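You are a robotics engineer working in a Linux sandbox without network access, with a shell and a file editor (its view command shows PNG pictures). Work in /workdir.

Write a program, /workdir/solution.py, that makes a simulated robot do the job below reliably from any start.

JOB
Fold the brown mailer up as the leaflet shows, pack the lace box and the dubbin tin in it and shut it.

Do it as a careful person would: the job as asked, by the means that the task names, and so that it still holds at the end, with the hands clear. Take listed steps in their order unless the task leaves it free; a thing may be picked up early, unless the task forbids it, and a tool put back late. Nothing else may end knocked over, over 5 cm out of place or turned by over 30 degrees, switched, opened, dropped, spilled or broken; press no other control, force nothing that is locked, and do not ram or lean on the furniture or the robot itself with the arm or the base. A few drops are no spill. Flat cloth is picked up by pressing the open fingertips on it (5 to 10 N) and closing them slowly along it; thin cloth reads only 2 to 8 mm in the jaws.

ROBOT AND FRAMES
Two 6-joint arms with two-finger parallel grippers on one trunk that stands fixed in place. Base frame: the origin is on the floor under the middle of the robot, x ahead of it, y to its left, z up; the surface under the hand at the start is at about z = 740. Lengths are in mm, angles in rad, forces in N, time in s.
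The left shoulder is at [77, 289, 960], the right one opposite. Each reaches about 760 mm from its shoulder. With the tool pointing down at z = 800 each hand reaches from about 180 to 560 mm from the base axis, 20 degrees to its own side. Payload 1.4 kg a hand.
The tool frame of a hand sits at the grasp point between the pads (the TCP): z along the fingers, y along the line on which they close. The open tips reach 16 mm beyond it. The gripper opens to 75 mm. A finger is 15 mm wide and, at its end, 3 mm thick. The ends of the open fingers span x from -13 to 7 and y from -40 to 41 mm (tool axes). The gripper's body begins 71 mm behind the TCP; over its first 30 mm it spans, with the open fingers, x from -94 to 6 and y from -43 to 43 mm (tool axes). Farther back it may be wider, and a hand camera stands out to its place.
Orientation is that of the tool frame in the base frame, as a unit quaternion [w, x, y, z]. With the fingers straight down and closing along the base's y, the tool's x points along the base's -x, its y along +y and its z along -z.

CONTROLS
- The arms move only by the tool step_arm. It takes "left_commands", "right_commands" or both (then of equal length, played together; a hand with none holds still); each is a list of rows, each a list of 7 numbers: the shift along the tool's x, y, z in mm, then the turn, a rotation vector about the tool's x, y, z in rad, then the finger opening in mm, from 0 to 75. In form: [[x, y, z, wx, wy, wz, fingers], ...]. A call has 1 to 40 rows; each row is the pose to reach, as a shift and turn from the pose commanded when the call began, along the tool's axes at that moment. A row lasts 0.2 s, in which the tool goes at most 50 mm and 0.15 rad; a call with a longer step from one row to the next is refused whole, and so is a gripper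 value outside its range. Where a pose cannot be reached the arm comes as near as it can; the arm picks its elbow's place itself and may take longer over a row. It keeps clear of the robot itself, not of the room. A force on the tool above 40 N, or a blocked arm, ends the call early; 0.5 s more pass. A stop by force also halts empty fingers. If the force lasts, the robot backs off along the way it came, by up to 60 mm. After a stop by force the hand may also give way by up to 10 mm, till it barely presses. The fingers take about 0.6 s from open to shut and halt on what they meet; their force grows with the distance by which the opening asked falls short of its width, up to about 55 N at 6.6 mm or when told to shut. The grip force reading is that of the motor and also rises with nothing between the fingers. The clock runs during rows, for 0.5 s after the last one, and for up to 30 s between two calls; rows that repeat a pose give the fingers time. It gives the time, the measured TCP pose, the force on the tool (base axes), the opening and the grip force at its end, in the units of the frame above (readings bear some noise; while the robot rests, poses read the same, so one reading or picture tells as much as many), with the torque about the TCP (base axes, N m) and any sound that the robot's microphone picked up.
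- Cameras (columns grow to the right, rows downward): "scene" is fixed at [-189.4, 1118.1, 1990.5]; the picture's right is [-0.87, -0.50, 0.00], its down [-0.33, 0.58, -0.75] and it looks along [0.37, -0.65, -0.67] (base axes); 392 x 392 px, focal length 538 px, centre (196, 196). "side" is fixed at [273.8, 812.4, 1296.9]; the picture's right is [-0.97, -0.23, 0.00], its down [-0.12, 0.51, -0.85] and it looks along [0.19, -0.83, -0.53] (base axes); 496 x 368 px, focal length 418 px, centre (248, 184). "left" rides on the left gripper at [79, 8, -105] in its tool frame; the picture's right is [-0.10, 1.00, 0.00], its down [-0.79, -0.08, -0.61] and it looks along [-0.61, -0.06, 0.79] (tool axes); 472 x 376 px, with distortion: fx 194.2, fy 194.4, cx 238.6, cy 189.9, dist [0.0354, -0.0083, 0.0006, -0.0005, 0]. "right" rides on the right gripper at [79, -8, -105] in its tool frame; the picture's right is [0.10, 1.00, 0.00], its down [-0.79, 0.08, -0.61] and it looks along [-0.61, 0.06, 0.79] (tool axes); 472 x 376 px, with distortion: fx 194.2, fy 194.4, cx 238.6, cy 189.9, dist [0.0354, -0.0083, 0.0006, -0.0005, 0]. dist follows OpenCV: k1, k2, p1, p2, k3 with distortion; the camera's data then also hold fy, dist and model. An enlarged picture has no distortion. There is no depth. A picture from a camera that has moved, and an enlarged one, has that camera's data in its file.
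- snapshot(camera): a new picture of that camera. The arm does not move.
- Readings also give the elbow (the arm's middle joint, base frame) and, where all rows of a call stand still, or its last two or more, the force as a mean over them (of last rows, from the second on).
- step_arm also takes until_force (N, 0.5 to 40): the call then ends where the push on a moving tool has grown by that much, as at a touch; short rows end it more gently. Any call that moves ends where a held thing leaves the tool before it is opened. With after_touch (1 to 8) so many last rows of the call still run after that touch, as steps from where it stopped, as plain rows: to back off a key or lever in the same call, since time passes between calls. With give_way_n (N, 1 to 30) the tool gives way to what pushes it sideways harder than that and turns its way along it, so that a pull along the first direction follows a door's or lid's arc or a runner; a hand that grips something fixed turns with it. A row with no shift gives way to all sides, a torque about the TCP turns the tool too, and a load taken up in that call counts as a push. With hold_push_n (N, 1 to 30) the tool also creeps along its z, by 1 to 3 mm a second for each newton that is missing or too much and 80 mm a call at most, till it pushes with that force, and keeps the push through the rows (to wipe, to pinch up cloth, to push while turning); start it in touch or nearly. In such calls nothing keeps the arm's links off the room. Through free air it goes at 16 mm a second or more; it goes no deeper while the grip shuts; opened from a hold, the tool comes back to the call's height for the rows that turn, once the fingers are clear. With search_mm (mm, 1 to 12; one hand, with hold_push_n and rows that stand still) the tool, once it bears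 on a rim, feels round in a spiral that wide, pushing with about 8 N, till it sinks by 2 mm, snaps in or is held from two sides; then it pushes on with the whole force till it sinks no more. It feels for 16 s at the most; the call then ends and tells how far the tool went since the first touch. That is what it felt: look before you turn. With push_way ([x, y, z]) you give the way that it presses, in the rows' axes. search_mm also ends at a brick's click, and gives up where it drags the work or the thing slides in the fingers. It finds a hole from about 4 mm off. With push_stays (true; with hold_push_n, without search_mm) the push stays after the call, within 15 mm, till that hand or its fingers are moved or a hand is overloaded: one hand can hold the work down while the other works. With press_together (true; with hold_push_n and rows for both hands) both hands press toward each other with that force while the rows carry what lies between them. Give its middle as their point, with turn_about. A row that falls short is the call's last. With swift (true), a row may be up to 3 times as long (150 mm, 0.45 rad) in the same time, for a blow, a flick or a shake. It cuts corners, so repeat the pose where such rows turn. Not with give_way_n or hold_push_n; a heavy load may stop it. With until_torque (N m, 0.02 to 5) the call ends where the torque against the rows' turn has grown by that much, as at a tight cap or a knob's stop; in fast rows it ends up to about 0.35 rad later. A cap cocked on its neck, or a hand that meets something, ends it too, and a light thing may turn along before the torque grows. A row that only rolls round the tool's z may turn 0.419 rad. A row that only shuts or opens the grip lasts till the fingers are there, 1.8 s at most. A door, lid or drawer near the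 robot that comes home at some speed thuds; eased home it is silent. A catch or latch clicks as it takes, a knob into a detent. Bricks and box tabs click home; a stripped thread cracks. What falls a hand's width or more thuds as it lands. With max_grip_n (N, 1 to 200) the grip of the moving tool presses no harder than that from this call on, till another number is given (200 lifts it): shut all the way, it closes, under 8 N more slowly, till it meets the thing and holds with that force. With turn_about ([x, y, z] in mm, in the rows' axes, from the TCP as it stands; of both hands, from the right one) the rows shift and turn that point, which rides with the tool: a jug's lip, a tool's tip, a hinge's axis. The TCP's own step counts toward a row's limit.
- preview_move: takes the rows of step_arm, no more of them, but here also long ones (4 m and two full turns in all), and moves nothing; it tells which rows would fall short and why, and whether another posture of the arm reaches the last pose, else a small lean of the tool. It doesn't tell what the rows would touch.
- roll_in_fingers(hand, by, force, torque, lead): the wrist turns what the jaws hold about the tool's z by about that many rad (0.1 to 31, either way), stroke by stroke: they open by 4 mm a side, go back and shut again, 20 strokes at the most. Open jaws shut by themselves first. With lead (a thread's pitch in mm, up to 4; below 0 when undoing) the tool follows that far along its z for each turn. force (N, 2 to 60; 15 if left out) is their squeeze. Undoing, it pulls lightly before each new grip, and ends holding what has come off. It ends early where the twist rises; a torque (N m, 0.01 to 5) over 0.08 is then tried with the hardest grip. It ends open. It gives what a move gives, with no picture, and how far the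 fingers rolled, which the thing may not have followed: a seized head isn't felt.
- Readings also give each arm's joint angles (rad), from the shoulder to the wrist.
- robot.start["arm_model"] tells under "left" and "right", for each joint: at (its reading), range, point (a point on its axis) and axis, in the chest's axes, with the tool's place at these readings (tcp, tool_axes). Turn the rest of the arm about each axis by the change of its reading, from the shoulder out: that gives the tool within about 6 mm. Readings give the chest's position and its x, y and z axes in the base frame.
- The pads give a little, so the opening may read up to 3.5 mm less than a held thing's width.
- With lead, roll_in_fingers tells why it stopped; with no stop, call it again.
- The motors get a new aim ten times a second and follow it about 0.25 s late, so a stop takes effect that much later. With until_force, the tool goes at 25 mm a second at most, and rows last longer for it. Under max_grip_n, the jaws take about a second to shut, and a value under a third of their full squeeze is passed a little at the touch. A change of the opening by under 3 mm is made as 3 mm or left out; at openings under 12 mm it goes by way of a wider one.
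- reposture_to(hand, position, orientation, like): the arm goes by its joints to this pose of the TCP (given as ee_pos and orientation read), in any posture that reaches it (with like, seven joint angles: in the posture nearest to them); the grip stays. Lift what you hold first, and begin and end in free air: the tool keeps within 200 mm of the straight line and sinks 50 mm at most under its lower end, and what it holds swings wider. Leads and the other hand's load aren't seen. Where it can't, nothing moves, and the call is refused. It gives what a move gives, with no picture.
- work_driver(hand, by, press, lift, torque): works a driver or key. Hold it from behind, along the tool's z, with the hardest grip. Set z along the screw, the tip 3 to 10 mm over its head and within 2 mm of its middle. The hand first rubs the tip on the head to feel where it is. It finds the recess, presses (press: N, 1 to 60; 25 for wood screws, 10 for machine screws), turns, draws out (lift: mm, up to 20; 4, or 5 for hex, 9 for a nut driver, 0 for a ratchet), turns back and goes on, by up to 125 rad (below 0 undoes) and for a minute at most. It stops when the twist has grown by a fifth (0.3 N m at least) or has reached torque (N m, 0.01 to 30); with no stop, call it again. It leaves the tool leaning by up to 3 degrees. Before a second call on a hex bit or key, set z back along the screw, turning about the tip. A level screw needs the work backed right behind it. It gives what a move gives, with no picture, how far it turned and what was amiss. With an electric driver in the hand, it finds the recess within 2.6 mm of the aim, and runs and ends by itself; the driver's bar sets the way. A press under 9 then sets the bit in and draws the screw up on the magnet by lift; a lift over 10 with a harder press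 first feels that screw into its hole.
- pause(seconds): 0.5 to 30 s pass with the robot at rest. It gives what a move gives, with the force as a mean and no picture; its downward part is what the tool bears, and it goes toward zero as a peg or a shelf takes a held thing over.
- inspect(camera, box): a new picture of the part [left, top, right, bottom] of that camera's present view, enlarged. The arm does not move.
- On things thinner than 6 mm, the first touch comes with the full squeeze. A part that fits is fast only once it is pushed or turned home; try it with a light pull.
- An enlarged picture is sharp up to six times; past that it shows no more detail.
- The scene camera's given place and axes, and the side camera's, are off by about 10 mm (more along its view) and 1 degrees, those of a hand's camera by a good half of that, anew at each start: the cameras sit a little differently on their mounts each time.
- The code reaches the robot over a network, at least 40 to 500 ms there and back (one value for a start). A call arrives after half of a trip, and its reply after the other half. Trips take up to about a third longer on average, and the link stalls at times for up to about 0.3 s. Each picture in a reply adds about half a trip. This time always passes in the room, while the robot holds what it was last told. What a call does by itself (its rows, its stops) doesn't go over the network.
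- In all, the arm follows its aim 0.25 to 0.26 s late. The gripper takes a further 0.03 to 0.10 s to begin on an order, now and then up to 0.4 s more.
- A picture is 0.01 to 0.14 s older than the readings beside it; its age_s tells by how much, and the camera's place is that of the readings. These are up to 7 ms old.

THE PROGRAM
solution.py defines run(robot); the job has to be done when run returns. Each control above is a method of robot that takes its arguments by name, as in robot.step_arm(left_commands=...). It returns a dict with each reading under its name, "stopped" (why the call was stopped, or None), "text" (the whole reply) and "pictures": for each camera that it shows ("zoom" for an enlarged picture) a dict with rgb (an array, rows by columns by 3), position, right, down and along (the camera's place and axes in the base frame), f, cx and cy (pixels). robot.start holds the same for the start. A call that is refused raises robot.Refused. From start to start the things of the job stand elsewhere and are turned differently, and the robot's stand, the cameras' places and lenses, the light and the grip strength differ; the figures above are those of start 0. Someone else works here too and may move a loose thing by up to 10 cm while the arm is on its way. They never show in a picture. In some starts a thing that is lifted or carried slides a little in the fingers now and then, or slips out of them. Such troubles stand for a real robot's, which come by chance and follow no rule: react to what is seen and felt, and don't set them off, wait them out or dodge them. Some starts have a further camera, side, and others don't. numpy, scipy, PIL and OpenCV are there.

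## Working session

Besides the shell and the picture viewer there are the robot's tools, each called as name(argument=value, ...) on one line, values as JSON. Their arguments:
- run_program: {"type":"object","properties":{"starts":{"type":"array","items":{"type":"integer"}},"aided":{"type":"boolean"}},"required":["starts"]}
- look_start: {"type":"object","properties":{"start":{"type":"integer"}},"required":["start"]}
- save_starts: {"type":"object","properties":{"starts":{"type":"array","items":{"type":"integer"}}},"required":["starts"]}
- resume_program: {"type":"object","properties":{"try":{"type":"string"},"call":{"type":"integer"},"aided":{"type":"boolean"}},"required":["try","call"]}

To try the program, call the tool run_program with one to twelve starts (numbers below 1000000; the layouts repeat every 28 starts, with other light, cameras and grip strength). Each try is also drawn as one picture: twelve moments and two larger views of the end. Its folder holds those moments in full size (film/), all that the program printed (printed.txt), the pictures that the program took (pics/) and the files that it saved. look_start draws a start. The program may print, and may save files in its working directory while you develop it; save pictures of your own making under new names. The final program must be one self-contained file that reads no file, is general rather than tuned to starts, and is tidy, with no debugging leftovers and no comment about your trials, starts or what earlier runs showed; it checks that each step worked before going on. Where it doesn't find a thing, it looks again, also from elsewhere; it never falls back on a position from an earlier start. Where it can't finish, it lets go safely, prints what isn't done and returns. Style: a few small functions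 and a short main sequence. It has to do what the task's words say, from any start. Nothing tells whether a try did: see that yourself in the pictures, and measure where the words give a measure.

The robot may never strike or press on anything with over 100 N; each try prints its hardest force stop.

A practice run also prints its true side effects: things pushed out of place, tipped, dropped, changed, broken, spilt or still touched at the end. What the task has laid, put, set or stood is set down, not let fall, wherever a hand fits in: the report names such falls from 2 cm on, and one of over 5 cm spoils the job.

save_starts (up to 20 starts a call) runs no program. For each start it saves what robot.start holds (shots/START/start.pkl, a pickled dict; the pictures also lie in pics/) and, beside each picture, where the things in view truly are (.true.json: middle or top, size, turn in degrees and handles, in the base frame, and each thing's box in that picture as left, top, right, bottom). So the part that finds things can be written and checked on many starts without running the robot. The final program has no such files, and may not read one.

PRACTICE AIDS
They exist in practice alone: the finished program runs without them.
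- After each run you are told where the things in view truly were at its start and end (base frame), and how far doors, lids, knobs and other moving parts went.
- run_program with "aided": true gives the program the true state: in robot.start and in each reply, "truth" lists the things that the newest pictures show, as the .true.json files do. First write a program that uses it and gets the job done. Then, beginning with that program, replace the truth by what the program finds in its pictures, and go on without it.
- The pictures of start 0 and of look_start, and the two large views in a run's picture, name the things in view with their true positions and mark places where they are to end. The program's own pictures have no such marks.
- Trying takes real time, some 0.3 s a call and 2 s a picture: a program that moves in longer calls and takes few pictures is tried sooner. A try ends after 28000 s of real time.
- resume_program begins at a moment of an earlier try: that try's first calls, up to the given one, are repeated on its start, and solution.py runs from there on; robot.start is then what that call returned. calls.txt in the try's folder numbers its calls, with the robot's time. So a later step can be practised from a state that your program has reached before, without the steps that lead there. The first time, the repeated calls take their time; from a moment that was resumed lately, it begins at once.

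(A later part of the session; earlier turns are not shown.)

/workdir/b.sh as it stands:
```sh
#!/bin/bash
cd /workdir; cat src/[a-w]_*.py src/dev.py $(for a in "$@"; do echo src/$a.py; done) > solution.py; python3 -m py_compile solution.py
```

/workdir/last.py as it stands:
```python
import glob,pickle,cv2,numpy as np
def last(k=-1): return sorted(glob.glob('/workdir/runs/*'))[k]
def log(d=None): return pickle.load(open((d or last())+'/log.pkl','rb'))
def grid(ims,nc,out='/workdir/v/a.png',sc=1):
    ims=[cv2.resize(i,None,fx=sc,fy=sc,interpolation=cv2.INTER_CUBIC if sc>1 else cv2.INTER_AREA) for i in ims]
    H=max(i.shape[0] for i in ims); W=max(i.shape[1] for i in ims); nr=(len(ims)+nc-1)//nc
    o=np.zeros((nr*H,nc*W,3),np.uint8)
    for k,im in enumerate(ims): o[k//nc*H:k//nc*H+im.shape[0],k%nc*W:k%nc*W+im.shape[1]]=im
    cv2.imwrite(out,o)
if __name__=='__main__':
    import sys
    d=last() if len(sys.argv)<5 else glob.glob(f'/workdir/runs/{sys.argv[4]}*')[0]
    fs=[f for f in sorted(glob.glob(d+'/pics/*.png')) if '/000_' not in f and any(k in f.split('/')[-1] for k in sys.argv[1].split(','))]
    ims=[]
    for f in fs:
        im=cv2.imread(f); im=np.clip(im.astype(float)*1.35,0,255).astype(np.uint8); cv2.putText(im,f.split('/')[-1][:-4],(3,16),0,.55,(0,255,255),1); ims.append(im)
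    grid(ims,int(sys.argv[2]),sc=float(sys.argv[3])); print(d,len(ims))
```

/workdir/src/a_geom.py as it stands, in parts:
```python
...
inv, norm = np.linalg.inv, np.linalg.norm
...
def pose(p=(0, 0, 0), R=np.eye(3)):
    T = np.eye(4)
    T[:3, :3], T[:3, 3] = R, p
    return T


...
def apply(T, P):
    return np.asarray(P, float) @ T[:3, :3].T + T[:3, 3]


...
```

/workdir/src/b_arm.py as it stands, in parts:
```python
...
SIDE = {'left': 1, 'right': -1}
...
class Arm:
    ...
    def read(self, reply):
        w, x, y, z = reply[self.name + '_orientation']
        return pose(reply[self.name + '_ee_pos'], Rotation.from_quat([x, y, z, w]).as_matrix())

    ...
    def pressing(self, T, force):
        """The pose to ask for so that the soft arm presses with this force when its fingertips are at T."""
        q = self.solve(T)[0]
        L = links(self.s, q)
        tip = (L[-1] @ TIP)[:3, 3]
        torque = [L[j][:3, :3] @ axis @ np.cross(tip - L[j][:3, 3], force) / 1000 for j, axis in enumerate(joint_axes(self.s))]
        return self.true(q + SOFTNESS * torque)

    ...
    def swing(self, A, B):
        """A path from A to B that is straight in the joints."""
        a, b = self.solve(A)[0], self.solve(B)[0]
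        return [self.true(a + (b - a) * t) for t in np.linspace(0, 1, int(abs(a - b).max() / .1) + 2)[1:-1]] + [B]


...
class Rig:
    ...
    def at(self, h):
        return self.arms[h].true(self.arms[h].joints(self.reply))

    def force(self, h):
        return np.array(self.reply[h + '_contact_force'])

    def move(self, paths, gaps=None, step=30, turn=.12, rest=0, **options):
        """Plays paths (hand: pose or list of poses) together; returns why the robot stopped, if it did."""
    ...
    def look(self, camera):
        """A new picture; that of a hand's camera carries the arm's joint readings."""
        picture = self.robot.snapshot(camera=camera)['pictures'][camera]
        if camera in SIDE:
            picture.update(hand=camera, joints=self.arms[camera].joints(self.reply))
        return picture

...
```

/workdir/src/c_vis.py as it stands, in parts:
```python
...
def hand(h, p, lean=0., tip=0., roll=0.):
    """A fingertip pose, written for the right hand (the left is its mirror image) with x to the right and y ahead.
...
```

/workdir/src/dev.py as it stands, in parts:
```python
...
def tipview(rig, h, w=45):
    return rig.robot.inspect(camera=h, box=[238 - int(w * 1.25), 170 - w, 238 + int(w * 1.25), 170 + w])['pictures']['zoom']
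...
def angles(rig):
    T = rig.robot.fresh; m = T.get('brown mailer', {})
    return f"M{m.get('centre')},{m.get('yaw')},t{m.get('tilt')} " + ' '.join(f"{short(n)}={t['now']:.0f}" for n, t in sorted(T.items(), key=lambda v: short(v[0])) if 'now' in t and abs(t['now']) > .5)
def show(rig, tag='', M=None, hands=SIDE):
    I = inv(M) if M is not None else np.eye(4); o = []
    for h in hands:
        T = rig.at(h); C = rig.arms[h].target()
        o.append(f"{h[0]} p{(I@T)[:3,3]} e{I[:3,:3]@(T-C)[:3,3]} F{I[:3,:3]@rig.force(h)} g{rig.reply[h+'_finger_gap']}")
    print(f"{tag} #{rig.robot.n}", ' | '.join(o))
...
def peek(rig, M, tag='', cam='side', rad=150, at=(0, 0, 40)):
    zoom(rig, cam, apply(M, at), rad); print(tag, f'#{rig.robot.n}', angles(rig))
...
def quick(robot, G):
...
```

run_program(starts=[0], aided=true)

```text
start 0: the program ran to its end; ended at 84 s after 38 calls; force stops 0; side effects: mailer is still touched; picture: runs/011_start0/film.png
truly, at the start (base frame, mm): brown mailer middle [411.0, -49.0, 741.0], turned -98.0 degrees; lace box middle [647.0, -268.0, 748.0], turned -96.0 degrees; brown mailer inside top [415.0, -50.0, 743.0], turned -98.0 degrees; dubbin tin middle [428.0, 370.0, 749.0], turned 167.0 degrees; brown mailer left front ear middle [340.0, 84.0, 741.0], turned to -0.0 degrees (shut 90.0, open 0.0); brown mailer left wall top middle [435.0, 114.0, 741.0], turned to 0.0 degrees (shut 90.0, open 0.0); brown mailer left outer wall middle [430.0, 80.0, 741.0], turned to -0.0 degrees (shut 90.0, open 0.0); brown mailer left inner wall middle [440.0, 148.0, 741.0], turned to 0.0 degrees (shut 90.0, open 0.0); brown mailer front wall middle [322.0, -36.0, 741.0], turned to 0.0 degrees (shut 90.0, open 0.0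); brown mailer left back ear middle [517.0, 58.0, 741.0], turned to 0.0 degrees (shut 90.0, open 0.0); brown mailer back wall middle [501.0, -62.0, 741.0], turned to -0.0 degrees (shut 90.0, open 0.0); brown mailer right front ear middle [305.0, -156.0, 741.0], turned to -0.0 degrees (shut 90.0, open 0.0); brown mailer right inner wall middle [382.0, -246.0, 741.0], turned to 0.0 degrees (shut 90.0, open 0.0); brown mailer left lid wing middle [605.0, 34.0, 741.0], turned to 0.0 degrees (shut 90.0, open 0.0); brown mailer right outer wall middle [392.0, -178.0, 741.0], turned to -0.0 degrees (shut 90.0, open 0.0); brown mailer right wall top middle [387.0, -212.0, 741.0], turned to 0.0 degrees (shut 90.0, open 0.0)
truly, at the end (base frame, mm): brown mailer middle [411.0, -48.0, 741.0], turned -98.0 degrees; lace box middle [647.0, -268.0, 748.0], turned -96.0 degrees; brown mailer inside top [415.0, -49.0, 743.0], turned -98.0 degrees; dubbin tin middle [428.0, 370.0, 749.0], turned 167.0 degrees; brown mailer left front ear middle [340.0, 85.0, 744.0], turned to 4.9 degrees (shut 90.0, open 0.0); brown mailer right outer wall middle [392.0, -177.0, 742.0], turned to 0.0 degrees (shut 90.0, open 0.0); brown mailer left outer wall middle [430.0, 81.0, 741.0], turned to 0.0 degrees (shut 90.0, open 0.0); brown mailer front wall middle [322.0, -35.0, 741.0], turned to 0.0 degrees (shut 90.0, open 0.0); brown mailer left wall top middle [435.0, 115.0, 742.0], turned to -0.0 degrees (shut 90.0, open 0.0); brown mailer right front ear middle [305.0, -155.0, 741.0], turned to 0.0 degrees (shut 90.0, open 0.0); brown mailer left inner wall middle [440.0, 149.0, 742.0], turned to -0.0 degrees (shut 90.0, open 0.0); brown mailer right wall top middle [387.0, -211.0, 742.0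], turned to -0.0 degrees (shut 90.0, open 0.0); brown mailer back wall middle [501.0, -61.0, 741.0], turned to -0.0 degrees (shut 90.0, open 0.0); brown mailer right back ear middle [481.0, -181.0, 741.0], turned to 0.0 degrees (shut 90.0, open 0.0); brown mailer right inner wall middle [382.0, -245.0, 742.0], turned to -0.0 degrees (shut 90.0, open 0.0); brown mailer left back ear middle [517.0, 59.0, 742.0], turned to -0.0 degrees (shut 90.0, open 0.0)
truly, parts that move: brown mailer left front ear turns from 90 (shut) to 0 (open) degrees: -0 at the start, -0 to 23.7 on the way, 4.9 at the end; brown mailer left wall top turns from 90 (shut) to 0 (open) degrees: 0 at the start, 0 to 0 on the way, -0 at the end; brown mailer left outer wall turns from 90 (shut) to 0 (open) degrees: -0 at the start, -0 to -0 on the way, 0 at the end; brown mailer left inner wall turns from 90 (shut) to 0 (open) degrees: 0 at the start, 0 to 0 on the way, -0 at the end; brown mailer front wall turns from 90 (shut) to 0 (open) degrees: 0 at the start, 0 to 0 on the way, 0 at the end; brown mailer left back ear turns from 90 (shut) to 0 (open) degrees: 0 at the start, 0 to 0 on the way, -0 at the end; brown mailer back wall turns from 90 (shut) to 0 (open) degrees: -0 at the start, -0 to -0 on the way, -0 at the end; brown mailer right front ear turns from 90 (shut) to 0 (open) degrees: -0 at the start, -0 to -0 on the way, 0 at the end
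push ,t0  #7 l p[-147.5  -84.7   -2.5] e[-25.4  -8.5  -4.6] F[-8.6  1.7  3.1] g0.0
15 ,t0 lfe=11 #9 l p[-146.6  -84.4    8.3] e[-25.   -7.8  -7.2] F[-7.9 -1.3  0. ] g0.0
30 ,t0 lfe=24 #11 l p[-144.3  -84.9   19.5] e[-23.7  -7.5  -6.1] F[-6.9 -0.2  0.4] g0.0
45 ,t0 lfe=6 #13 l p[-125.3  -82.    32.6] e[-0.1 -0.8 -1.5] F[-0.8  0.7 -0.7] g0.0
in ,t0 lfe=6 #15 l p[-128.5  -85.1   28.4] e[ 0.4  0.1 -0.1] F[-0.9  0.2 -0.3] g0.0
top60 ,t0 lfe=6 #17 l p[-117.8  -85.1   31.9] e[ 0.3  0.1 -1.1] F[-0.6  0.2 -0.1] g0.0
back ,t0 lfe=6 #19 l p[-137.1  -85.8    4.4] e[ 1.4 -0.6  0.5] F[-0.3  0.3  1.1] g0.0
top90 ,t0 lfe=6 #21 l p[-96.3 -84.   38.3] e[ 0.8  1.2 -0.2] F[-0.6  0.   0.3] g0.0
back ,t0 lfe=6 #23 l p[-138.6  -85.1    4.6] e[-0.1  0.1  0.7] F[-0.6 -0.6  1. ] g0.0
top120 ,t0 lfe=6 #25 l p[-75.9 -85.2  34.4] e[0.2 0.  1.4] F[-0.  -1.2 -0.5] g0.0
back ,t0 lfe=6 #27 l p[-139.4  -84.2    5. ] e[-1.   1.   1.1] F[ 0.6 -0.1  1.2] g0.0
top150 ,t0 lfe=6 #29 l p[-60.6 -86.1  17.8] e[ 0.2 -0.9  0.2] F[ 0.1 -0.7 -0.3] g0.0
back ,t0 lfe=5 #31 l p[-139.4  -85.6    3.4] e[-1.  -0.4 -0.5] F[-0.3  0.8  0.9] g0.0
top170 ,t0 lfe=5 #33 l p[-55.3 -85.9   4.6] e[ 0.5 -0.7  0.7] F[ 0.5 -0.6  0.1] g0.0
back ,t0 lfe=5 #35 l p[-140.   -84.7    5.5] e[-1.6  0.5  1.6] F[0.7 0.5 0.9] g0.0
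wait ,t0 lfe=5 #37 l p[-140.   -84.7    5.5] e[-1.6  0.5  1.6] F[0.7 0.5 0.9] g0.0
 #38 M[411.0, -48.0, 741.0],-98.0,t0 lfe=5
```

```bash
cd /workdir && python3 last.py zoom 3 .8
```

```text
/workdir/runs/011_start0 17
```

View /workdir/v/a.png

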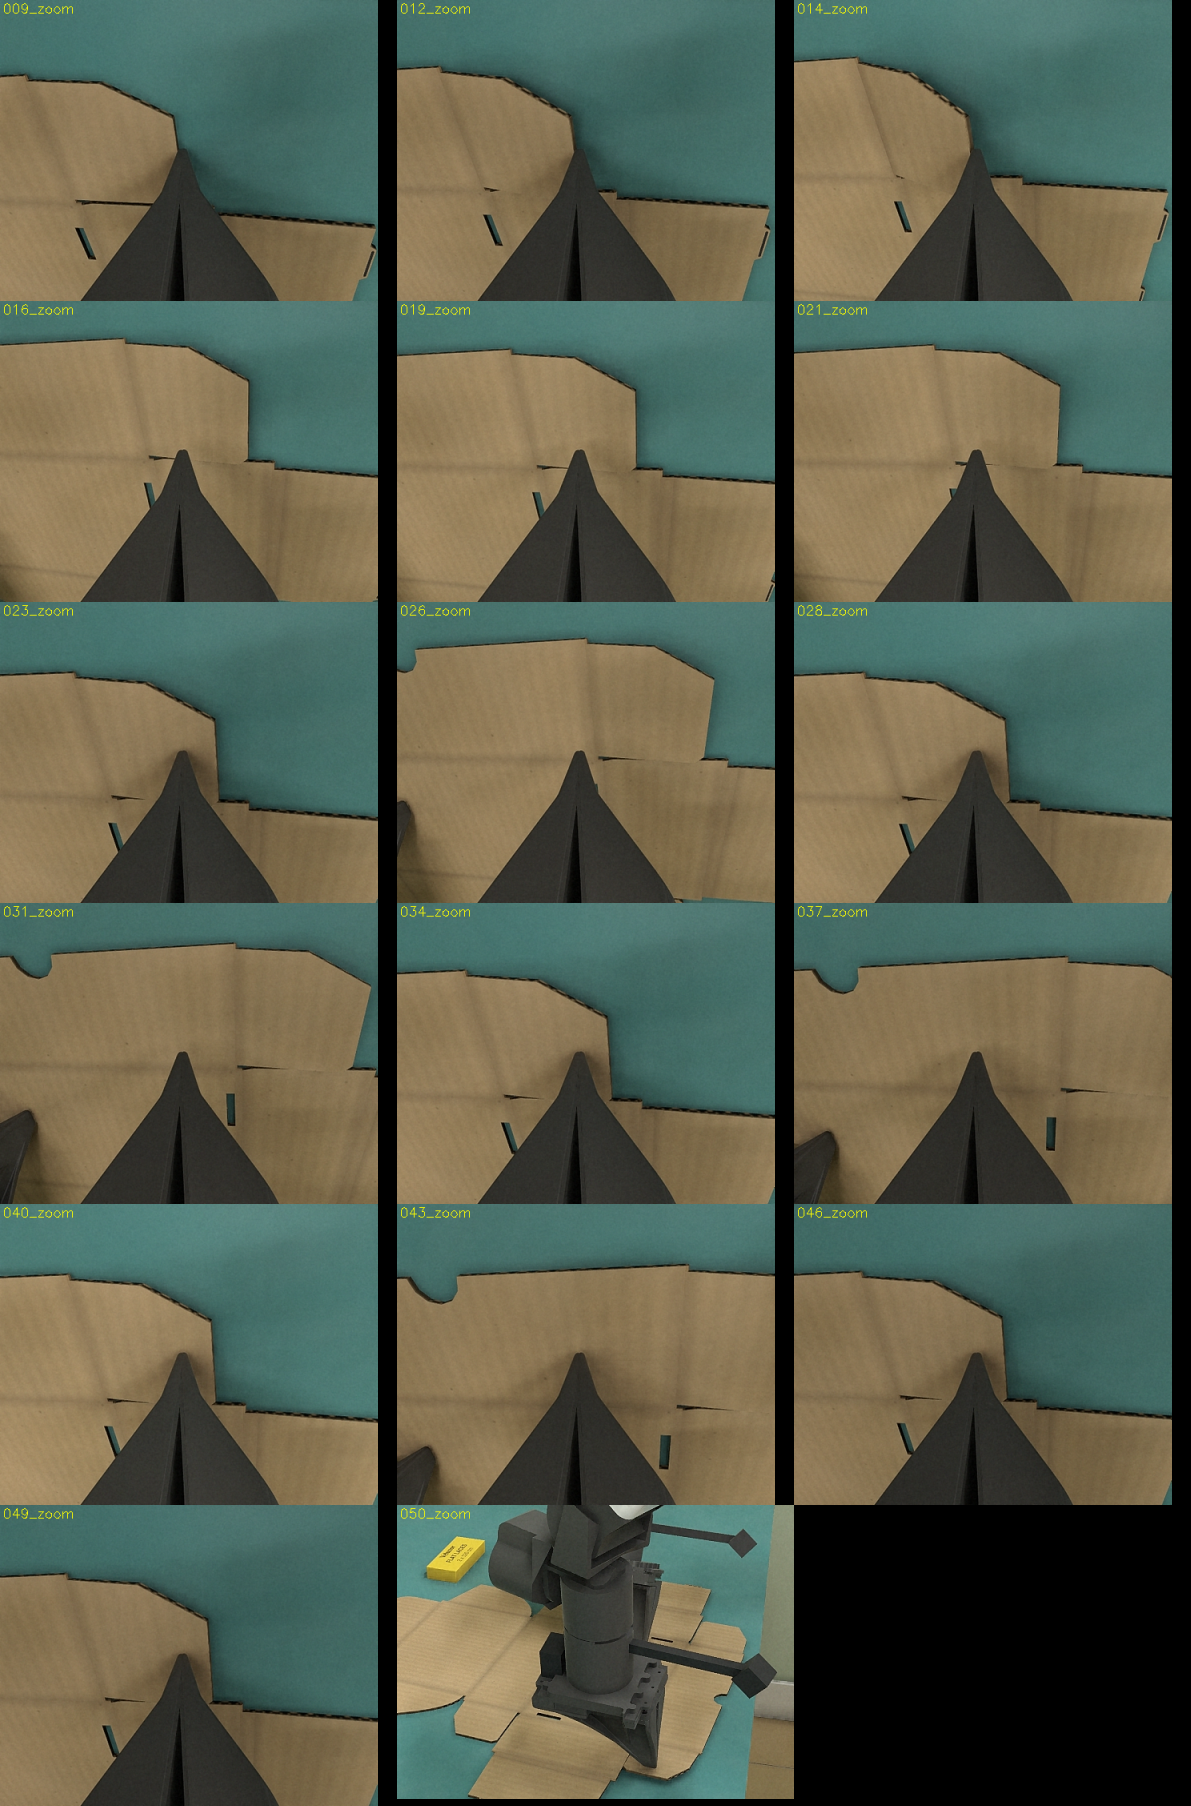

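```bash
cd /workdir && cat > src/x3.py <<'EOF'
def main(robot, G):
    rig, M = quick(robot, G); h, o = 'left', 'right'
    def H(h, p, a, F=(0, 0, 0), c=(0, 0, 0)): return rig.arms[h].pressing(M @ hand(h, p, *a) @ pose(-np.array(c)), M[:3, :3] @ (np.array(F) * [-SIDE[h], 1, 1]))
    rig.move({o: [H(o, (40, -20, 20), (25,)), H(o, (40, -20, 0.5), (25,), (0, 0, -1))]}, rest=1); rig.move({o: H(o, (40, -20, .5), (25,), (0, 0, -20))}, step=3, rest=1)
    def rep(tag): tipview(rig, h, 70); show(rig, f'{tag} {angles(rig)[31:]}', M, [h])
    x0, L, y, a, F, c, z0 = 95, 55, -85, (8,), 14, (0, -2, 0), -3
    def arc(d, r, F=0, a=a): b = np.radians(d); return H(h, (x0 + r * np.cos(b), y, z0 + r * np.sin(b)), a, (-F * np.cos(b), 0, 0 - F * np.sin(b)), c)
    rig.move({h: H(h, (x0 + L + 8, y, 40), a, c=c)})
    rig.move({h: H(h, (x0 + L + 6, y, z0), a, (0, 0, -3), c)}, rest=2)
    rig.move({h: [H(h, (x0 + L, y, z0), a, (-4, 0, -4), c), H(h, (x0 + L, y, z0), a, (-F, 0, -3), c)]}, step=3, rest=1); rep('push')
    rig.move({h: [arc(d, L, F) for d in (2, 5, 10, 15)]}, step=1); rep(15)
    rig.move({h: [arc(17, L, F, (20,))]}, step=2, turn=.03); rep('l20')
    rig.move({h: [arc(19, L, F, (35,))]}, step=2, turn=.03); rep('l35')
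    rig.move({h: [arc(20, L, F, (50,))]}, step=2, turn=.03); rep('l50')
    a = (45,)
    rig.move({h: [arc(15, 35, 0, a)]}, step=2); rep('in')
    for top in (45, 90, 120, 150, 170):
        rig.move({h: [arc(d, 42, 0, a) for d in np.arange(15, top + 1, 5)]}, step=10, rest=1); rep(f'top{top}')
        rig.move({h: [arc(d, 42, 0, a) for d in np.arange(top, 9, -5)]}, step=10); rep('back')
    robot.pause(seconds=10); rep('wait')
EOF
./b.sh x3
```

```text
(no output)
```

run_program(starts=[0], aided=true)

```text
start 0: the program ran to its end; ended at 91 s after 39 calls; force stops 0; side effects: mailer is still touched; picture: runs/012_start0/film.png
truly, at the start (base frame, mm): brown mailer middle [411.0, -49.0, 741.0], turned -98.0 degrees; lace box middle [647.0, -268.0, 748.0], turned -96.0 degrees; brown mailer inside top [415.0, -50.0, 743.0], turned -98.0 degrees; dubbin tin middle [428.0, 370.0, 749.0], turned 167.0 degrees; brown mailer left front ear middle [340.0, 84.0, 741.0], turned to -0.0 degrees (shut 90.0, open 0.0); brown mailer left wall top middle [435.0, 114.0, 741.0], turned to 0.0 degrees (shut 90.0, open 0.0); brown mailer left outer wall middle [430.0, 80.0, 741.0], turned to -0.0 degrees (shut 90.0, open 0.0); brown mailer left inner wall middle [440.0, 148.0, 741.0], turned to 0.0 degrees (shut 90.0, open 0.0); brown mailer front wall middle [322.0, -36.0, 741.0], turned to 0.0 degrees (shut 90.0, open 0.0); brown mailer left back ear middle [517.0, 58.0, 741.0], turned to 0.0 degrees (shut 90.0, open 0.0); brown mailer back wall middle [501.0, -62.0, 741.0], turned to -0.0 degrees (shut 90.0, open 0.0); brown mailer right front ear middle [305.0, -156.0, 741.0], turned to -0.0 degrees (shut 90.0, open 0.0); brown mailer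 right inner wall middle [382.0, -246.0, 741.0], turned to 0.0 degrees (shut 90.0, open 0.0); brown mailer left lid wing middle [605.0, 34.0, 741.0], turned to 0.0 degrees (shut 90.0, open 0.0); brown mailer right outer wall middle [392.0, -178.0, 741.0], turned to -0.0 degrees (shut 90.0, open 0.0); brown mailer right wall top middle [387.0, -212.0, 741.0], turned to 0.0 degrees (shut 90.0, open 0.0)
truly, at the end (base frame, mm): brown mailer middle [411.0, -48.0, 741.0], turned -98.0 degrees; lace box middle [647.0, -268.0, 748.0], turned -96.0 degrees; brown mailer inside top [415.0, -49.0, 743.0], turned -98.0 degrees; dubbin tin middle [428.0, 370.0, 749.0], turned 167.0 degrees; brown mailer left front ear middle [340.0, 85.0, 742.0], turned to 0.1 degrees (shut 90.0, open 0.0); brown mailer right outer wall middle [392.0, -177.0, 742.0], turned to 0.0 degrees (shut 90.0, open 0.0); brown mailer left wall top middle [435.0, 115.0, 742.0], turned to -0.0 degrees (shut 90.0, open 0.0); brown mailer front wall middle [322.0, -35.0, 742.0], turned to 0.0 degrees (shut 90.0, open 0.0); brown mailer left outer wall middle [430.0, 80.0, 741.0], turned to 0.0 degrees (shut 90.0, open 0.0); brown mailer left inner wall middle [440.0, 149.0, 742.0], turned to 0.0 degrees (shut 90.0, open 0.0); brown mailer right front ear middle [305.0, -155.0, 742.0], turned to 0.0 degrees (shut 90.0, open 0.0); brown mailer right wall top middle [387.0, -211.0, 742.0], turned to -0.0 degrees (shut 90.0, open 0.0); brown mailer back wall middle [501.0, -61.0, 741.0], turned to -0.0 degrees (shut 90.0, open 0.0); brown mailer right back ear middle [481.0, -181.0, 742.0], turned to 0.0 degrees (shut 90.0, open 0.0); brown mailer right inner wall middle [382.0, -245.0, 742.0], turned to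 -0.0 degrees (shut 90.0, open 0.0); brown mailer left back ear middle [517.0, 59.0, 742.0], turned to 0.0 degrees (shut 90.0, open 0.0)
truly, parts that move: brown mailer left front ear turns from 90 (shut) to 0 (open) degrees: -0 at the start, -0 to 14.2 on the way, 0.1 at the end; brown mailer left wall top turns from 90 (shut) to 0 (open) degrees: 0 at the start, 0 to 0 on the way, -0 at the end; brown mailer left outer wall turns from 90 (shut) to 0 (open) degrees: -0 at the start, -0 to -0 on the way, 0 at the end; brown mailer left inner wall turns from 90 (shut) to 0 (open) degrees: 0 at the start, 0 to 0 on the way, 0 at the end; brown mailer front wall turns from 90 (shut) to 0 (open) degrees: 0 at the start, 0 to 0 on the way, 0 at the end; brown mailer left back ear turns from 90 (shut) to 0 (open) degrees: 0 at the start, 0 to 0 on the way, 0 at the end; brown mailer back wall turns from 90 (shut) to 0 (open) degrees: -0 at the start, -0 to -0 on the way, -0 at the end; brown mailer right front ear turns from 90 (shut) to 0 (open) degrees: -0 at the start, -0 to -0 on the way, 0 at the end
push   #7 l p[-147.5  -84.9   -3. ] e[-26.3  -9.3  -4.5] F[-9.9 -1.5  2.7] g0.0
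15  lfe=11 #9 l p[-146.4  -83.8    8.4] e[-25.8  -7.8  -6.7] F[-9.1  0.1 -0.1] g0.0
l20  lfe=14 #11 l p[-147.   -84.4   10.2] e[-20.5  -4.4  -8.4] F[-5.8 -0.1  0.3] g0.0
l35   #13 l p[-133.8  -84.4   19.5] e[-0.6 -0.2 -0.4] F[ 0.6 -0.5 -0.2] g0.0
l50   #15 l p[-138.9  -86.2   17.7] e[-0.5  0.1 -0.2] F[-0.3  0.6  0.4] g0.0
in   #17 l p[-130.4  -85.2    3.4] e[-0.1  0.  -1.1] F[ 0.3 -0.5  0. ] g0.0
top45   #19 l p[-125.4  -85.2   24.8] e[ 0.8  0.  -0.4] F[ 0.2  0.3 -0.8] g0.0
back   #21 l p[-137.4  -86.5    4.1] e[ 0.4 -1.3  1.3] F[ 0.1 -0.4  0.7] g0.0
top90   #23 l p[-96.8 -86.   37.8] e[-0.3 -0.8  0.3] F[-0.2  0.5  0. ] g0.0
back   #25 l p[-138.5  -85.6    2.4] e[-0.7 -0.4 -0.5] F[ 0.4 -1.6  0.4] g0.0
top120   #27 l p[-75.7 -85.1  33.2] e[-0.2  0.1  1.3] F[-0.6 -0.8 -0.1] g0.0
back   #29 l p[-138.   -85.9    1.1] e[-0.2 -0.7 -1.7] F[-0.9 -1.7  0.6] g0.0
top150   #31 l p[-60.3 -86.9  17.3] e[-0.2 -1.7  0.8] F[-0.3 -0.8  0.6] g0.0
back   #33 l p[-137.8  -86.3    2.7] e[ 0.  -1.1 -0.2] F[ 0.3 -0.4  0.8] g0.0
top170   #35 l p[-56.8 -86.1   3.7] e[-1.7 -0.9  0.9] F[-0.6 -0.7  1. ] g0.0
back   #37 l p[-138.5  -86.2    2.2] e[-0.7 -1.  -0.6] F[-0.2 -0.5  0.6] g0.0
wait   #39 l p[-138.5  -86.2    2.2] e[-0.7 -1.  -0.6] F[-0.2 -0.5  0.6] g0.0
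```

```bash
cd /workdir && cat > src/x3.py <<'EOF'
def main(robot, G):
    rig, M = quick(robot, G); h, o = 'left', 'right'
    def H(h, p, a, F=(0, 0, 0), c=(0, 0, 0)): return rig.arms[h].pressing(M @ hand(h, p, *a) @ pose(-np.array(c)), M[:3, :3] @ (np.array(F) * [-SIDE[h], 1, 1]))
    rig.move({o: [H(o, (60, -20, 20), (25,)), H(o, (60, -20, 0.5), (25,), (0, 0, -1))]}, rest=1); rig.move({o: H(o, (60, -20, .5), (25,), (0, 0, -20))}, step=3, rest=1)
    def rep(tag):
        tipview(rig, h, 90); T = inv(M) @ rig.at(h); print(tag, angles(rig)[31:], apply(T, c), M[:3, :3].T @ rig.force(h))
    x0, L, y, z0, c = 95, 55, -85, -3, (0, 37.5, 0)
    def arc(d, r, F, a): b = np.radians(d); return H(h, (x0 + r * np.cos(b), y, z0 + r * np.sin(b)), (a,), (-F * np.cos(b), 0, 0 - F * np.sin(b)), c)
    for a, F in ((40, 12), (25, 12), (12, 12), (6, 12)):
        print('--', a, F)
        rig.move({h: H(h, (x0 + L + 8, y, 40), (a,), c=c)}, {h: 75})
        rig.move({h: H(h, (x0 + L + 6, y, z0), (a,), (0, 0, -3), c)}, rest=2)
        rig.move({h: [H(h, (x0 + L, y, z0), (a,), (-4, 0, -4), c), H(h, (x0 + L, y, z0), (a,), (-F, 0, -3), c)]}, step=3, rest=1); rep('push')
        rig.move({h: [arc(d, L, F, a) for d in (2, 5, 10, 15)]}, step=1); rep(15)
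        robot.pause(seconds=4); rep('wait')
        rig.move({h: [arc(d, L, F, a) for d in (20, 25, 30)]}, step=2); rep(30)
        rig.move({h: [arc(d, L, F, a + (d - 30) * (a < 30)) for d in (35, 40, 45)]}, step=2); rep(45)
        rig.move({h: H(h, (x0 + L + 20, y, 50), (a,), c=c)}); rep('free')
        rig.move({h: H(h, (x0 + L + 20, y, 70), (a,), c=c)})
        rig.move({h: [H(h, (x0 + 20, y, 70), (a,), c=c), H(h, (x0 + L - 8, y, 0), (a,), (0, 0, -5), c)]}, step=10, rest=1)
EOF
./b.sh x3
```

```text
(no output)
```

run_program(starts=[0], aided=true)

```text
start 0: the program ran to its end; ended at 108 s after 67 calls; force stops 0; side effects: mailer is still touched; mailer left front ear is still touched; picture: runs/013_start0/film.png
truly, at the start (base frame, mm): brown mailer middle [411.0, -49.0, 741.0], turned -98.0 degrees; lace box middle [647.0, -268.0, 748.0], turned -96.0 degrees; brown mailer inside top [415.0, -50.0, 743.0], turned -98.0 degrees; dubbin tin middle [428.0, 370.0, 749.0], turned 167.0 degrees; brown mailer left front ear middle [340.0, 84.0, 741.0], turned to -0.0 degrees (shut 90.0, open 0.0); brown mailer left wall top middle [435.0, 114.0, 741.0], turned to 0.0 degrees (shut 90.0, open 0.0); brown mailer left outer wall middle [430.0, 80.0, 741.0], turned to -0.0 degrees (shut 90.0, open 0.0); brown mailer left inner wall middle [440.0, 148.0, 741.0], turned to 0.0 degrees (shut 90.0, open 0.0); brown mailer front wall middle [322.0, -36.0, 741.0], turned to 0.0 degrees (shut 90.0, open 0.0); brown mailer left back ear middle [517.0, 58.0, 741.0], turned to 0.0 degrees (shut 90.0, open 0.0); brown mailer back wall middle [501.0, -62.0, 741.0], turned to -0.0 degrees (shut 90.0, open 0.0); brown mailer right front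 ear middle [305.0, -156.0, 741.0], turned to -0.0 degrees (shut 90.0, open 0.0); brown mailer right inner wall middle [382.0, -246.0, 741.0], turned to 0.0 degrees (shut 90.0, open 0.0); brown mailer left lid wing middle [605.0, 34.0, 741.0], turned to 0.0 degrees (shut 90.0, open 0.0); brown mailer right outer wall middle [392.0, -178.0, 741.0], turned to -0.0 degrees (shut 90.0, open 0.0); brown mailer right wall top middle [387.0, -212.0, 741.0], turned to 0.0 degrees (shut 90.0, open 0.0)
truly, at the end (base frame, mm): brown mailer middle [411.0, -48.0, 741.0], turned -98.0 degrees; lace box middle [647.0, -268.0, 748.0], turned -96.0 degrees; brown mailer inside top [415.0, -49.0, 743.0], turned -98.0 degrees; dubbin tin middle [428.0, 370.0, 749.0], turned 167.0 degrees; brown mailer left front ear middle [340.0, 84.0, 741.0], turned to -0.0 degrees (shut 90.0, open 0.0); brown mailer right outer wall middle [392.0, -177.0, 741.0], turned to 0.0 degrees (shut 90.0, open 0.0); brown mailer right front ear middle [305.0, -155.0, 742.0], turned to 0.0 degrees (shut 90.0, open 0.0); brown mailer left outer wall middle [429.0, 80.0, 741.0], turned to -0.0 degrees (shut 90.0, open 0.0); brown mailer right wall top middle [387.0, -211.0, 742.0], turned to -0.0 degrees (shut 90.0, open 0.0); brown mailer front wall middle [321.0, -35.0, 742.0], turned to 0.0 degrees (shut 90.0, open 0.0); brown mailer left wall top middle [434.0, 115.0, 742.0], turned to -0.0 degrees (shut 90.0, open 0.0); brown mailer right back ear middle [482.0, -181.0, 741.0], turned to 0.0 degrees (shut 90.0, open 0.0); brown mailer left inner wall middle [439.0, 149.0, 742.0], turned to 0.0 degrees (shut 90.0, open 0.0); brown mailer back wall middle [500.0, -61.0, 741.0], turned to 0.0 degrees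 (shut 90.0, open 0.0); brown mailer right inner wall middle [382.0, -245.0, 742.0], turned to -0.0 degrees (shut 90.0, open 0.0); brown mailer left back ear middle [516.0, 59.0, 742.0], turned to -0.0 degrees (shut 90.0, open 0.0)
truly, parts that move: brown mailer left front ear turns from 90 (shut) to 0 (open) degrees: -0 at the start, -0 to 53.4 on the way, -0 at the end; brown mailer left wall top turns from 90 (shut) to 0 (open) degrees: 0 at the start, 0 to 0 on the way, -0 at the end; brown mailer left outer wall turns from 90 (shut) to 0 (open) degrees: -0 at the start, -0 to -0 on the way, -0 at the end; brown mailer left inner wall turns from 90 (shut) to 0 (open) degrees: 0 at the start, 0 to 0 on the way, 0 at the end; brown mailer front wall turns from 90 (shut) to 0 (open) degrees: 0 at the start, 0 to 0 on the way, 0 at the end; brown mailer left back ear turns from 90 (shut) to 0 (open) degrees: 0 at the start, 0 to 0 on the way, -0 at the end; brown mailer back wall turns from 90 (shut) to 0 (open) degrees: -0 at the start, -0 to -0 on the way, 0 at the end; brown mailer right front ear turns from 90 (shut) to 0 (open) degrees: -0 at the start, -0 to -0 on the way, 0 at the end
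-- 40 12
push   [-146.8  -84.8   -2.1] [-5.3 -1.   2.9]
15   [-134.5  -84.9   14.2] [0.5 0.2 0. ]
wait   [-134.5  -84.9   14.2] [0.5 0.2 0. ]
30   [-133.5  -84.6   24.3] [ 0.2  0.7 -0.1]
45   [-129.5  -85.    30.8] [ 0.1 -0.7 -1.4]
free   [-170.9  -86.9   46.1] [-0.1  1.1 -1.1]
-- 25 12
push   [-146.3  -85.9   -2.4] [-7.6 -0.3  0.9]
15  lfe=10 [-145.9  -84.6    7.9] [-7.  -0.4 -0.3]
wait  lfe=10 [-145.9  -84.6    7.9] [-7.  -0.4 -0.3]
30   [-127.6  -81.5   23.9] [ 0.1  1.2 -0.6]
45   [-131.5  -85.    31.3] [ 0.7 -0.2 -0.1]
free   [-170.2  -86.3   49.1] [-0.6  0.1 -1.4]
-- 12 12
push   [-146.   -84.8   -2.4] [-7.1 -2.4  3. ]
15  lfe=11 [-145.2  -83.9    8.9] [-6.9 -0.5 -0.9]
wait  lfe=12 [-145.2  -83.9    8.9] [-6.9 -0.5 -0.9]
30  lfe=25 [-141.9  -84.2   20.8] [-5.8 -0.1  0.2]
45  lfe=36 [-137.4  -85.2   30.1] [-3.8  1.9  0.8]
free  lfe=13 [-169.6  -85.7   48.3] [-0.1 -0.2 -1. ]
-- 6 12
push  lfe=8 [-144.8  -84.3   -2.6] [-7.3  1.4  2.8]
15  lfe=20 [-142.7  -84.8    8.7] [-5.5 -0.8  0.5]
wait  lfe=21 [-142.7  -84.8    8.7] [-5.5 -0.8  0.5]
30  lfe=42 [-133.5  -81.7   22.4] [-3.  -1.1  1.5]
45  lfe=53 [-125.6  -80.5   31.6] [ 1.2  1.3 -2.3]
free  lfe=26 [-169.8  -86.8   48.5] [ 0.1 -0.3  0.1]
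```

```bash
cd /workdir
cat > src/x4.py <<'EOF'
def main(robot, G):
    rig, M = quick(robot, G); h, o = 'left', 'right'
    def H(h, p, a, F=(0, 0, 0), c=(0, 0, 0)): return rig.arms[h].pressing(M @ hand(h, p, *a) @ pose(-np.array(c)), M[:3, :3] @ (np.array(F) * [-SIDE[h], 1, 1]))
    rig.move({o: [H(o, (85, 20, 20), (30,)), H(o, (85, 20, 0.5), (30,), (0, 0, -1))]}, rest=1); rig.move({o: H(o, (85, 20, .5), (30,), (0, 0, -20))}, step=3, rest=1)
    def rep(tag):
        rig.look(h); T = inv(M) @ rig.at(h); print(tag, angles(rig), apply(T, c), M[:3, :3].T @ rig.force(h))
    y0, L, x, z0, c, F = -59, 62.7, 60, -3, (0, -37.5, 0), 12
    def arc(d, r, F, a): b = np.radians(d); return H(h, (x, y0 - r * np.cos(b), z0 + r * np.sin(b)), a, (0, F * np.cos(b), 0 - F * np.sin(b)), c)
    a = (0, 8, 90)
    print(apply(hand(h, (0, 0, 0), *a), c))
    rig.move({h: rig.arms[h].swing(rig.at(h), H(h, (x, y0 - L - 8, 60), a, c=c))}, {h: 75})
    rig.move({h: H(h, (x, y0 - L - 6, z0), a, (0, 0, -3), c)}, rest=2)
    rig.move({h: [H(h, (x, y0 - L, z0), a, (0, 4, -4), c), H(h, (x, y0 - L, z0), a, (0, F, -3), c)]}, step=3, rest=1); rep('push')
    rig.move({h: [arc(d, L, F, a) for d in (2, 5, 10, 15)]}, step=1); rep(15)
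    rig.move({h: [arc(d, L, F, a) for d in (20, 25, 30)]}, step=2); rep(30)
    rig.move({h: [arc(d, L, F, (0, d - 22, 90)) for d in (35, 40, 45)]}, step=2); rep(45)
    a = (0, 40, 90)
    rig.move({h: [arc(45, L, F, a)]}, step=2); rep('lean')
    rig.move({h: [arc(45, 48, 0, a)]}, step=2); rep('in')
    for top in (60, 90, 110, 125, 140, 155):
        rig.move({h: [arc(d, 50, 0, a) for d in np.arange(40, top + 1, 5)]}, step=10, rest=1); rep(f'top{top}')
        rig.move({h: [arc(d, 50, 0, a) for d in np.arange(top, 9, -5)]}, step=10); rep('back')
    robot.pause(seconds=20); rep('wait'); peek(rig, M)
EOF
./b.sh x4
```

```text
(no output)
```

run_program(starts=[0], aided=true)

```text
start 0: the program ran to its end; ended at 112 s after 44 calls; force stops 0; side effects: mailer is still touched; picture: runs/014_start0/film.png
truly, at the start (base frame, mm): brown mailer middle [411.0, -49.0, 741.0], turned -98.0 degrees; lace box middle [647.0, -268.0, 748.0], turned -96.0 degrees; brown mailer inside top [415.0, -50.0, 743.0], turned -98.0 degrees; dubbin tin middle [428.0, 370.0, 749.0], turned 167.0 degrees; brown mailer left front ear middle [340.0, 84.0, 741.0], turned to -0.0 degrees (shut 90.0, open 0.0); brown mailer left wall top middle [435.0, 114.0, 741.0], turned to 0.0 degrees (shut 90.0, open 0.0); brown mailer left outer wall middle [430.0, 80.0, 741.0], turned to -0.0 degrees (shut 90.0, open 0.0); brown mailer left inner wall middle [440.0, 148.0, 741.0], turned to 0.0 degrees (shut 90.0, open 0.0); brown mailer front wall middle [322.0, -36.0, 741.0], turned to 0.0 degrees (shut 90.0, open 0.0); brown mailer left back ear middle [517.0, 58.0, 741.0], turned to 0.0 degrees (shut 90.0, open 0.0); brown mailer back wall middle [501.0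, -62.0, 741.0], turned to -0.0 degrees (shut 90.0, open 0.0); brown mailer right front ear middle [305.0, -156.0, 741.0], turned to -0.0 degrees (shut 90.0, open 0.0); brown mailer right inner wall middle [382.0, -246.0, 741.0], turned to 0.0 degrees (shut 90.0, open 0.0); brown mailer left lid wing middle [605.0, 34.0, 741.0], turned to 0.0 degrees (shut 90.0, open 0.0); brown mailer right outer wall middle [392.0, -178.0, 741.0], turned to -0.0 degrees (shut 90.0, open 0.0); brown mailer right wall top middle [387.0, -212.0, 741.0], turned to 0.0 degrees (shut 90.0, open 0.0)
truly, at the end (base frame, mm): brown mailer middle [423.0, -45.0, 741.0], turned -105.0 degrees; lace box middle [647.0, -268.0, 748.0], turned -96.0 degrees; brown mailer inside top [427.0, -46.0, 743.0], turned -105.0 degrees; dubbin tin middle [428.0, 370.0, 749.0], turned 167.0 degrees; brown mailer right outer wall middle [390.0, -171.0, 742.0], turned to 0.0 degrees (shut 90.0, open 0.0); brown mailer front wall middle [335.0, -22.0, 742.0], turned to 1.1 degrees (shut 90.0, open 0.0); brown mailer right back ear middle [478.0, -185.0, 742.0], turned to 0.0 degrees (shut 90.0, open 0.0); brown mailer right wall top middle [381.0, -204.0, 742.0], turned to -0.0 degrees (shut 90.0, open 0.0); brown mailer left front ear middle [367.0, 95.0, 742.0], turned to -0.0 degrees (shut 90.0, open 0.0); brown mailer right inner wall middle [372.0, -237.0, 742.0], turned to -0.0 degrees (shut 90.0, open 0.0); brown mailer right front ear middle [306.0, -139.0, 742.0], turned to 0.0 degrees (shut 90.0, open 0.0); brown mailer back wall middle [510.0, -68.0, 741.0], turned to 0.0 degrees (shut 90.0, open 0.0); brown mailer left outer wall middle [456.0, 81.0, 742.0], turned to -0.0 degrees (shut 90.0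, open 0.0); brown mailer right lid wing middle [569.0, -198.0, 742.0], turned to 0.0 degrees (shut 90.0, open 0.0); brown mailer left wall top middle [465.0, 115.0, 742.0], turned to -0.0 degrees (shut 90.0, open 0.0); brown mailer lid middle [596.0, -91.0, 742.0], turned to -0.0 degrees (shut 90.0, open 0.0)
truly, parts that move: brown mailer left front ear turns from 90 (shut) to 0 (open) degrees: -0 at the start, -0 to -0 on the way, -0 at the end; brown mailer left wall top turns from 90 (shut) to 0 (open) degrees: 0 at the start, 0 to 0 on the way, -0 at the end; brown mailer left outer wall turns from 90 (shut) to 0 (open) degrees: -0 at the start, -0 to -0 on the way, -0 at the end; brown mailer left inner wall turns from 90 (shut) to 0 (open) degrees: 0 at the start, 0 to 0 on the way, 0 at the end; brown mailer front wall turns from 90 (shut) to 0 (open) degrees: 0 at the start, 0 to 1.1 on the way, 1.1 at the end; brown mailer left back ear turns from 90 (shut) to 0 (open) degrees: 0 at the start, 0 to 0 on the way, 0 at the end; brown mailer back wall turns from 90 (shut) to 0 (open) degrees: -0 at the start, -0 to -0 on the way, 0 at the end; brown mailer right front ear turns from 90 (shut) to 0 (open) degrees: -0 at the start, -0 to -0 on the way, 0 at the end
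[  0.  -37.1  -5.2]
push M[413.0, -48.0, 741.0],-100.0,t0  [ -63.  -114.2    0.3] [-0.3 -5.3  4.5]
15 M[423.0, -46.0, 741.0],-105.0,t0 fw=1 [-49.  -84.7  13.7] [ 0.4  0.7 -0.8]
30 M[423.0, -46.0, 741.0],-105.0,t0 fw=1 [-51.5 -83.3  26.2] [-0.1 -0.2 -1. ]
45 M[423.0, -46.0, 741.0],-105.0,t0 fw=1 [-56.  -92.1  37.7] [ 0.3  0.9 -0.5]
lean M[423.0, -46.0, 741.0],-105.0,t0 fw=1 [ -60.1 -101.5   36.6] [0.9 1.2 0. ]
in M[423.0, -46.0, 741.0],-105.0,t0 fw=1 [-60.8 -94.1  30.3] [ 0.  -0.8  1.1]
top60 M[423.0, -46.0, 741.0],-105.0,t0 fw=1 [-60.3 -84.3  38.7] [ 0.4 -0.3 -1.8]
back M[423.0, -46.0, 741.0],-105.0,t0 fw=1 [ -60.2 -108.2    5.6] [-0.   0.1  0.4]
top90 M[423.0, -46.0, 741.0],-105.0,t0 fw=1 [-61.1 -59.4  47.3] [-0.1 -0.4  0.3]
back M[423.0, -45.0, 741.0],-105.0,t0 fw=1 [ -60.6 -108.5    6.1] [-0.2  0.5  0.4]
top110 M[423.0, -45.0, 741.0],-105.0,t0 fw=1 [-61.1 -41.4  44.6] [-0.9 -0.   0.7]
back M[423.0, -45.0, 741.0],-105.0,t0 fw=1 [ -60.1 -108.3    5.7] [-0.5  0.6  0.4]
top125 M[423.0, -45.0, 741.0],-105.0,t0 fw=1 [-61.8 -31.9  38. ] [-1.4 -1.3 -0.2]
back M[423.0, -45.0, 741.0],-105.0,t0 fw=1 [ -59.8 -109.     4.6] [-0.9  0.7  1.5]
top140 M[423.0, -45.0, 741.0],-105.0,t0 fw=1 [-62.1 -22.2  29.3] [-0.1 -1.2  1.3]
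back M[423.0, -45.0, 741.0],-105.0,t0 fw=1 [ -60.5 -108.     6.2] [-0.5  1.1  0.4]
top155 M[423.0, -45.0, 741.0],-105.0,t0 fw=1 [-60.9 -13.8  18. ] [-1.1 -0.5  0.5]
back M[423.0, -45.0, 741.0],-105.0,t0 fw=1 [ -60.5 -108.6    5.6] [-0.1  0.8  0.3]
wait M[423.0, -45.0, 741.0],-105.0,t0 fw=1 [ -60.5 -108.6    5.6] [-0.1  0.8  0.3]
 #44 M[423.0, -45.0, 741.0],-105.0,t0 fw=1
```

```bash
cd /workdir && python3 - <<'EOF'
s=open('src/x4.py').read()
s=s.replace("rig.move({o: [H(o, (85, 20, 20), (30,)), H(o, (85, 20, 0.5), (30,), (0, 0, -1))]}, rest=1); rig.move({o: H(o, (85, 20, .5), (30,), (0, 0, -20))}, step=3, rest=1)",
"p, b = (-15, 45, .5), (30, 0, 70)\n    rig.move({o: [H(o, (*p[:2], 20), b), H(o, p, b, (0, 0, -1))]}, rest=1); rig.move({o: H(o, p, b, (0, 0, -20))}, step=3, rest=1)")
s=s.replace("62.7, 60, -3, (0, -37.5, 0), 12","62.7, 25, -3, (0, -37.5, 0), 10")
s=s.replace("rest=2)\n","rest=2); rep('down')\n",1)
s=s.replace("rep(15)\n","rep(15)\n    if abs(rig.force(h)[:2]).max() < 2.5: return\n")
open('src/x4.py','w').write(s)
EOF
./b.sh x4
```

```text
(no output)
```

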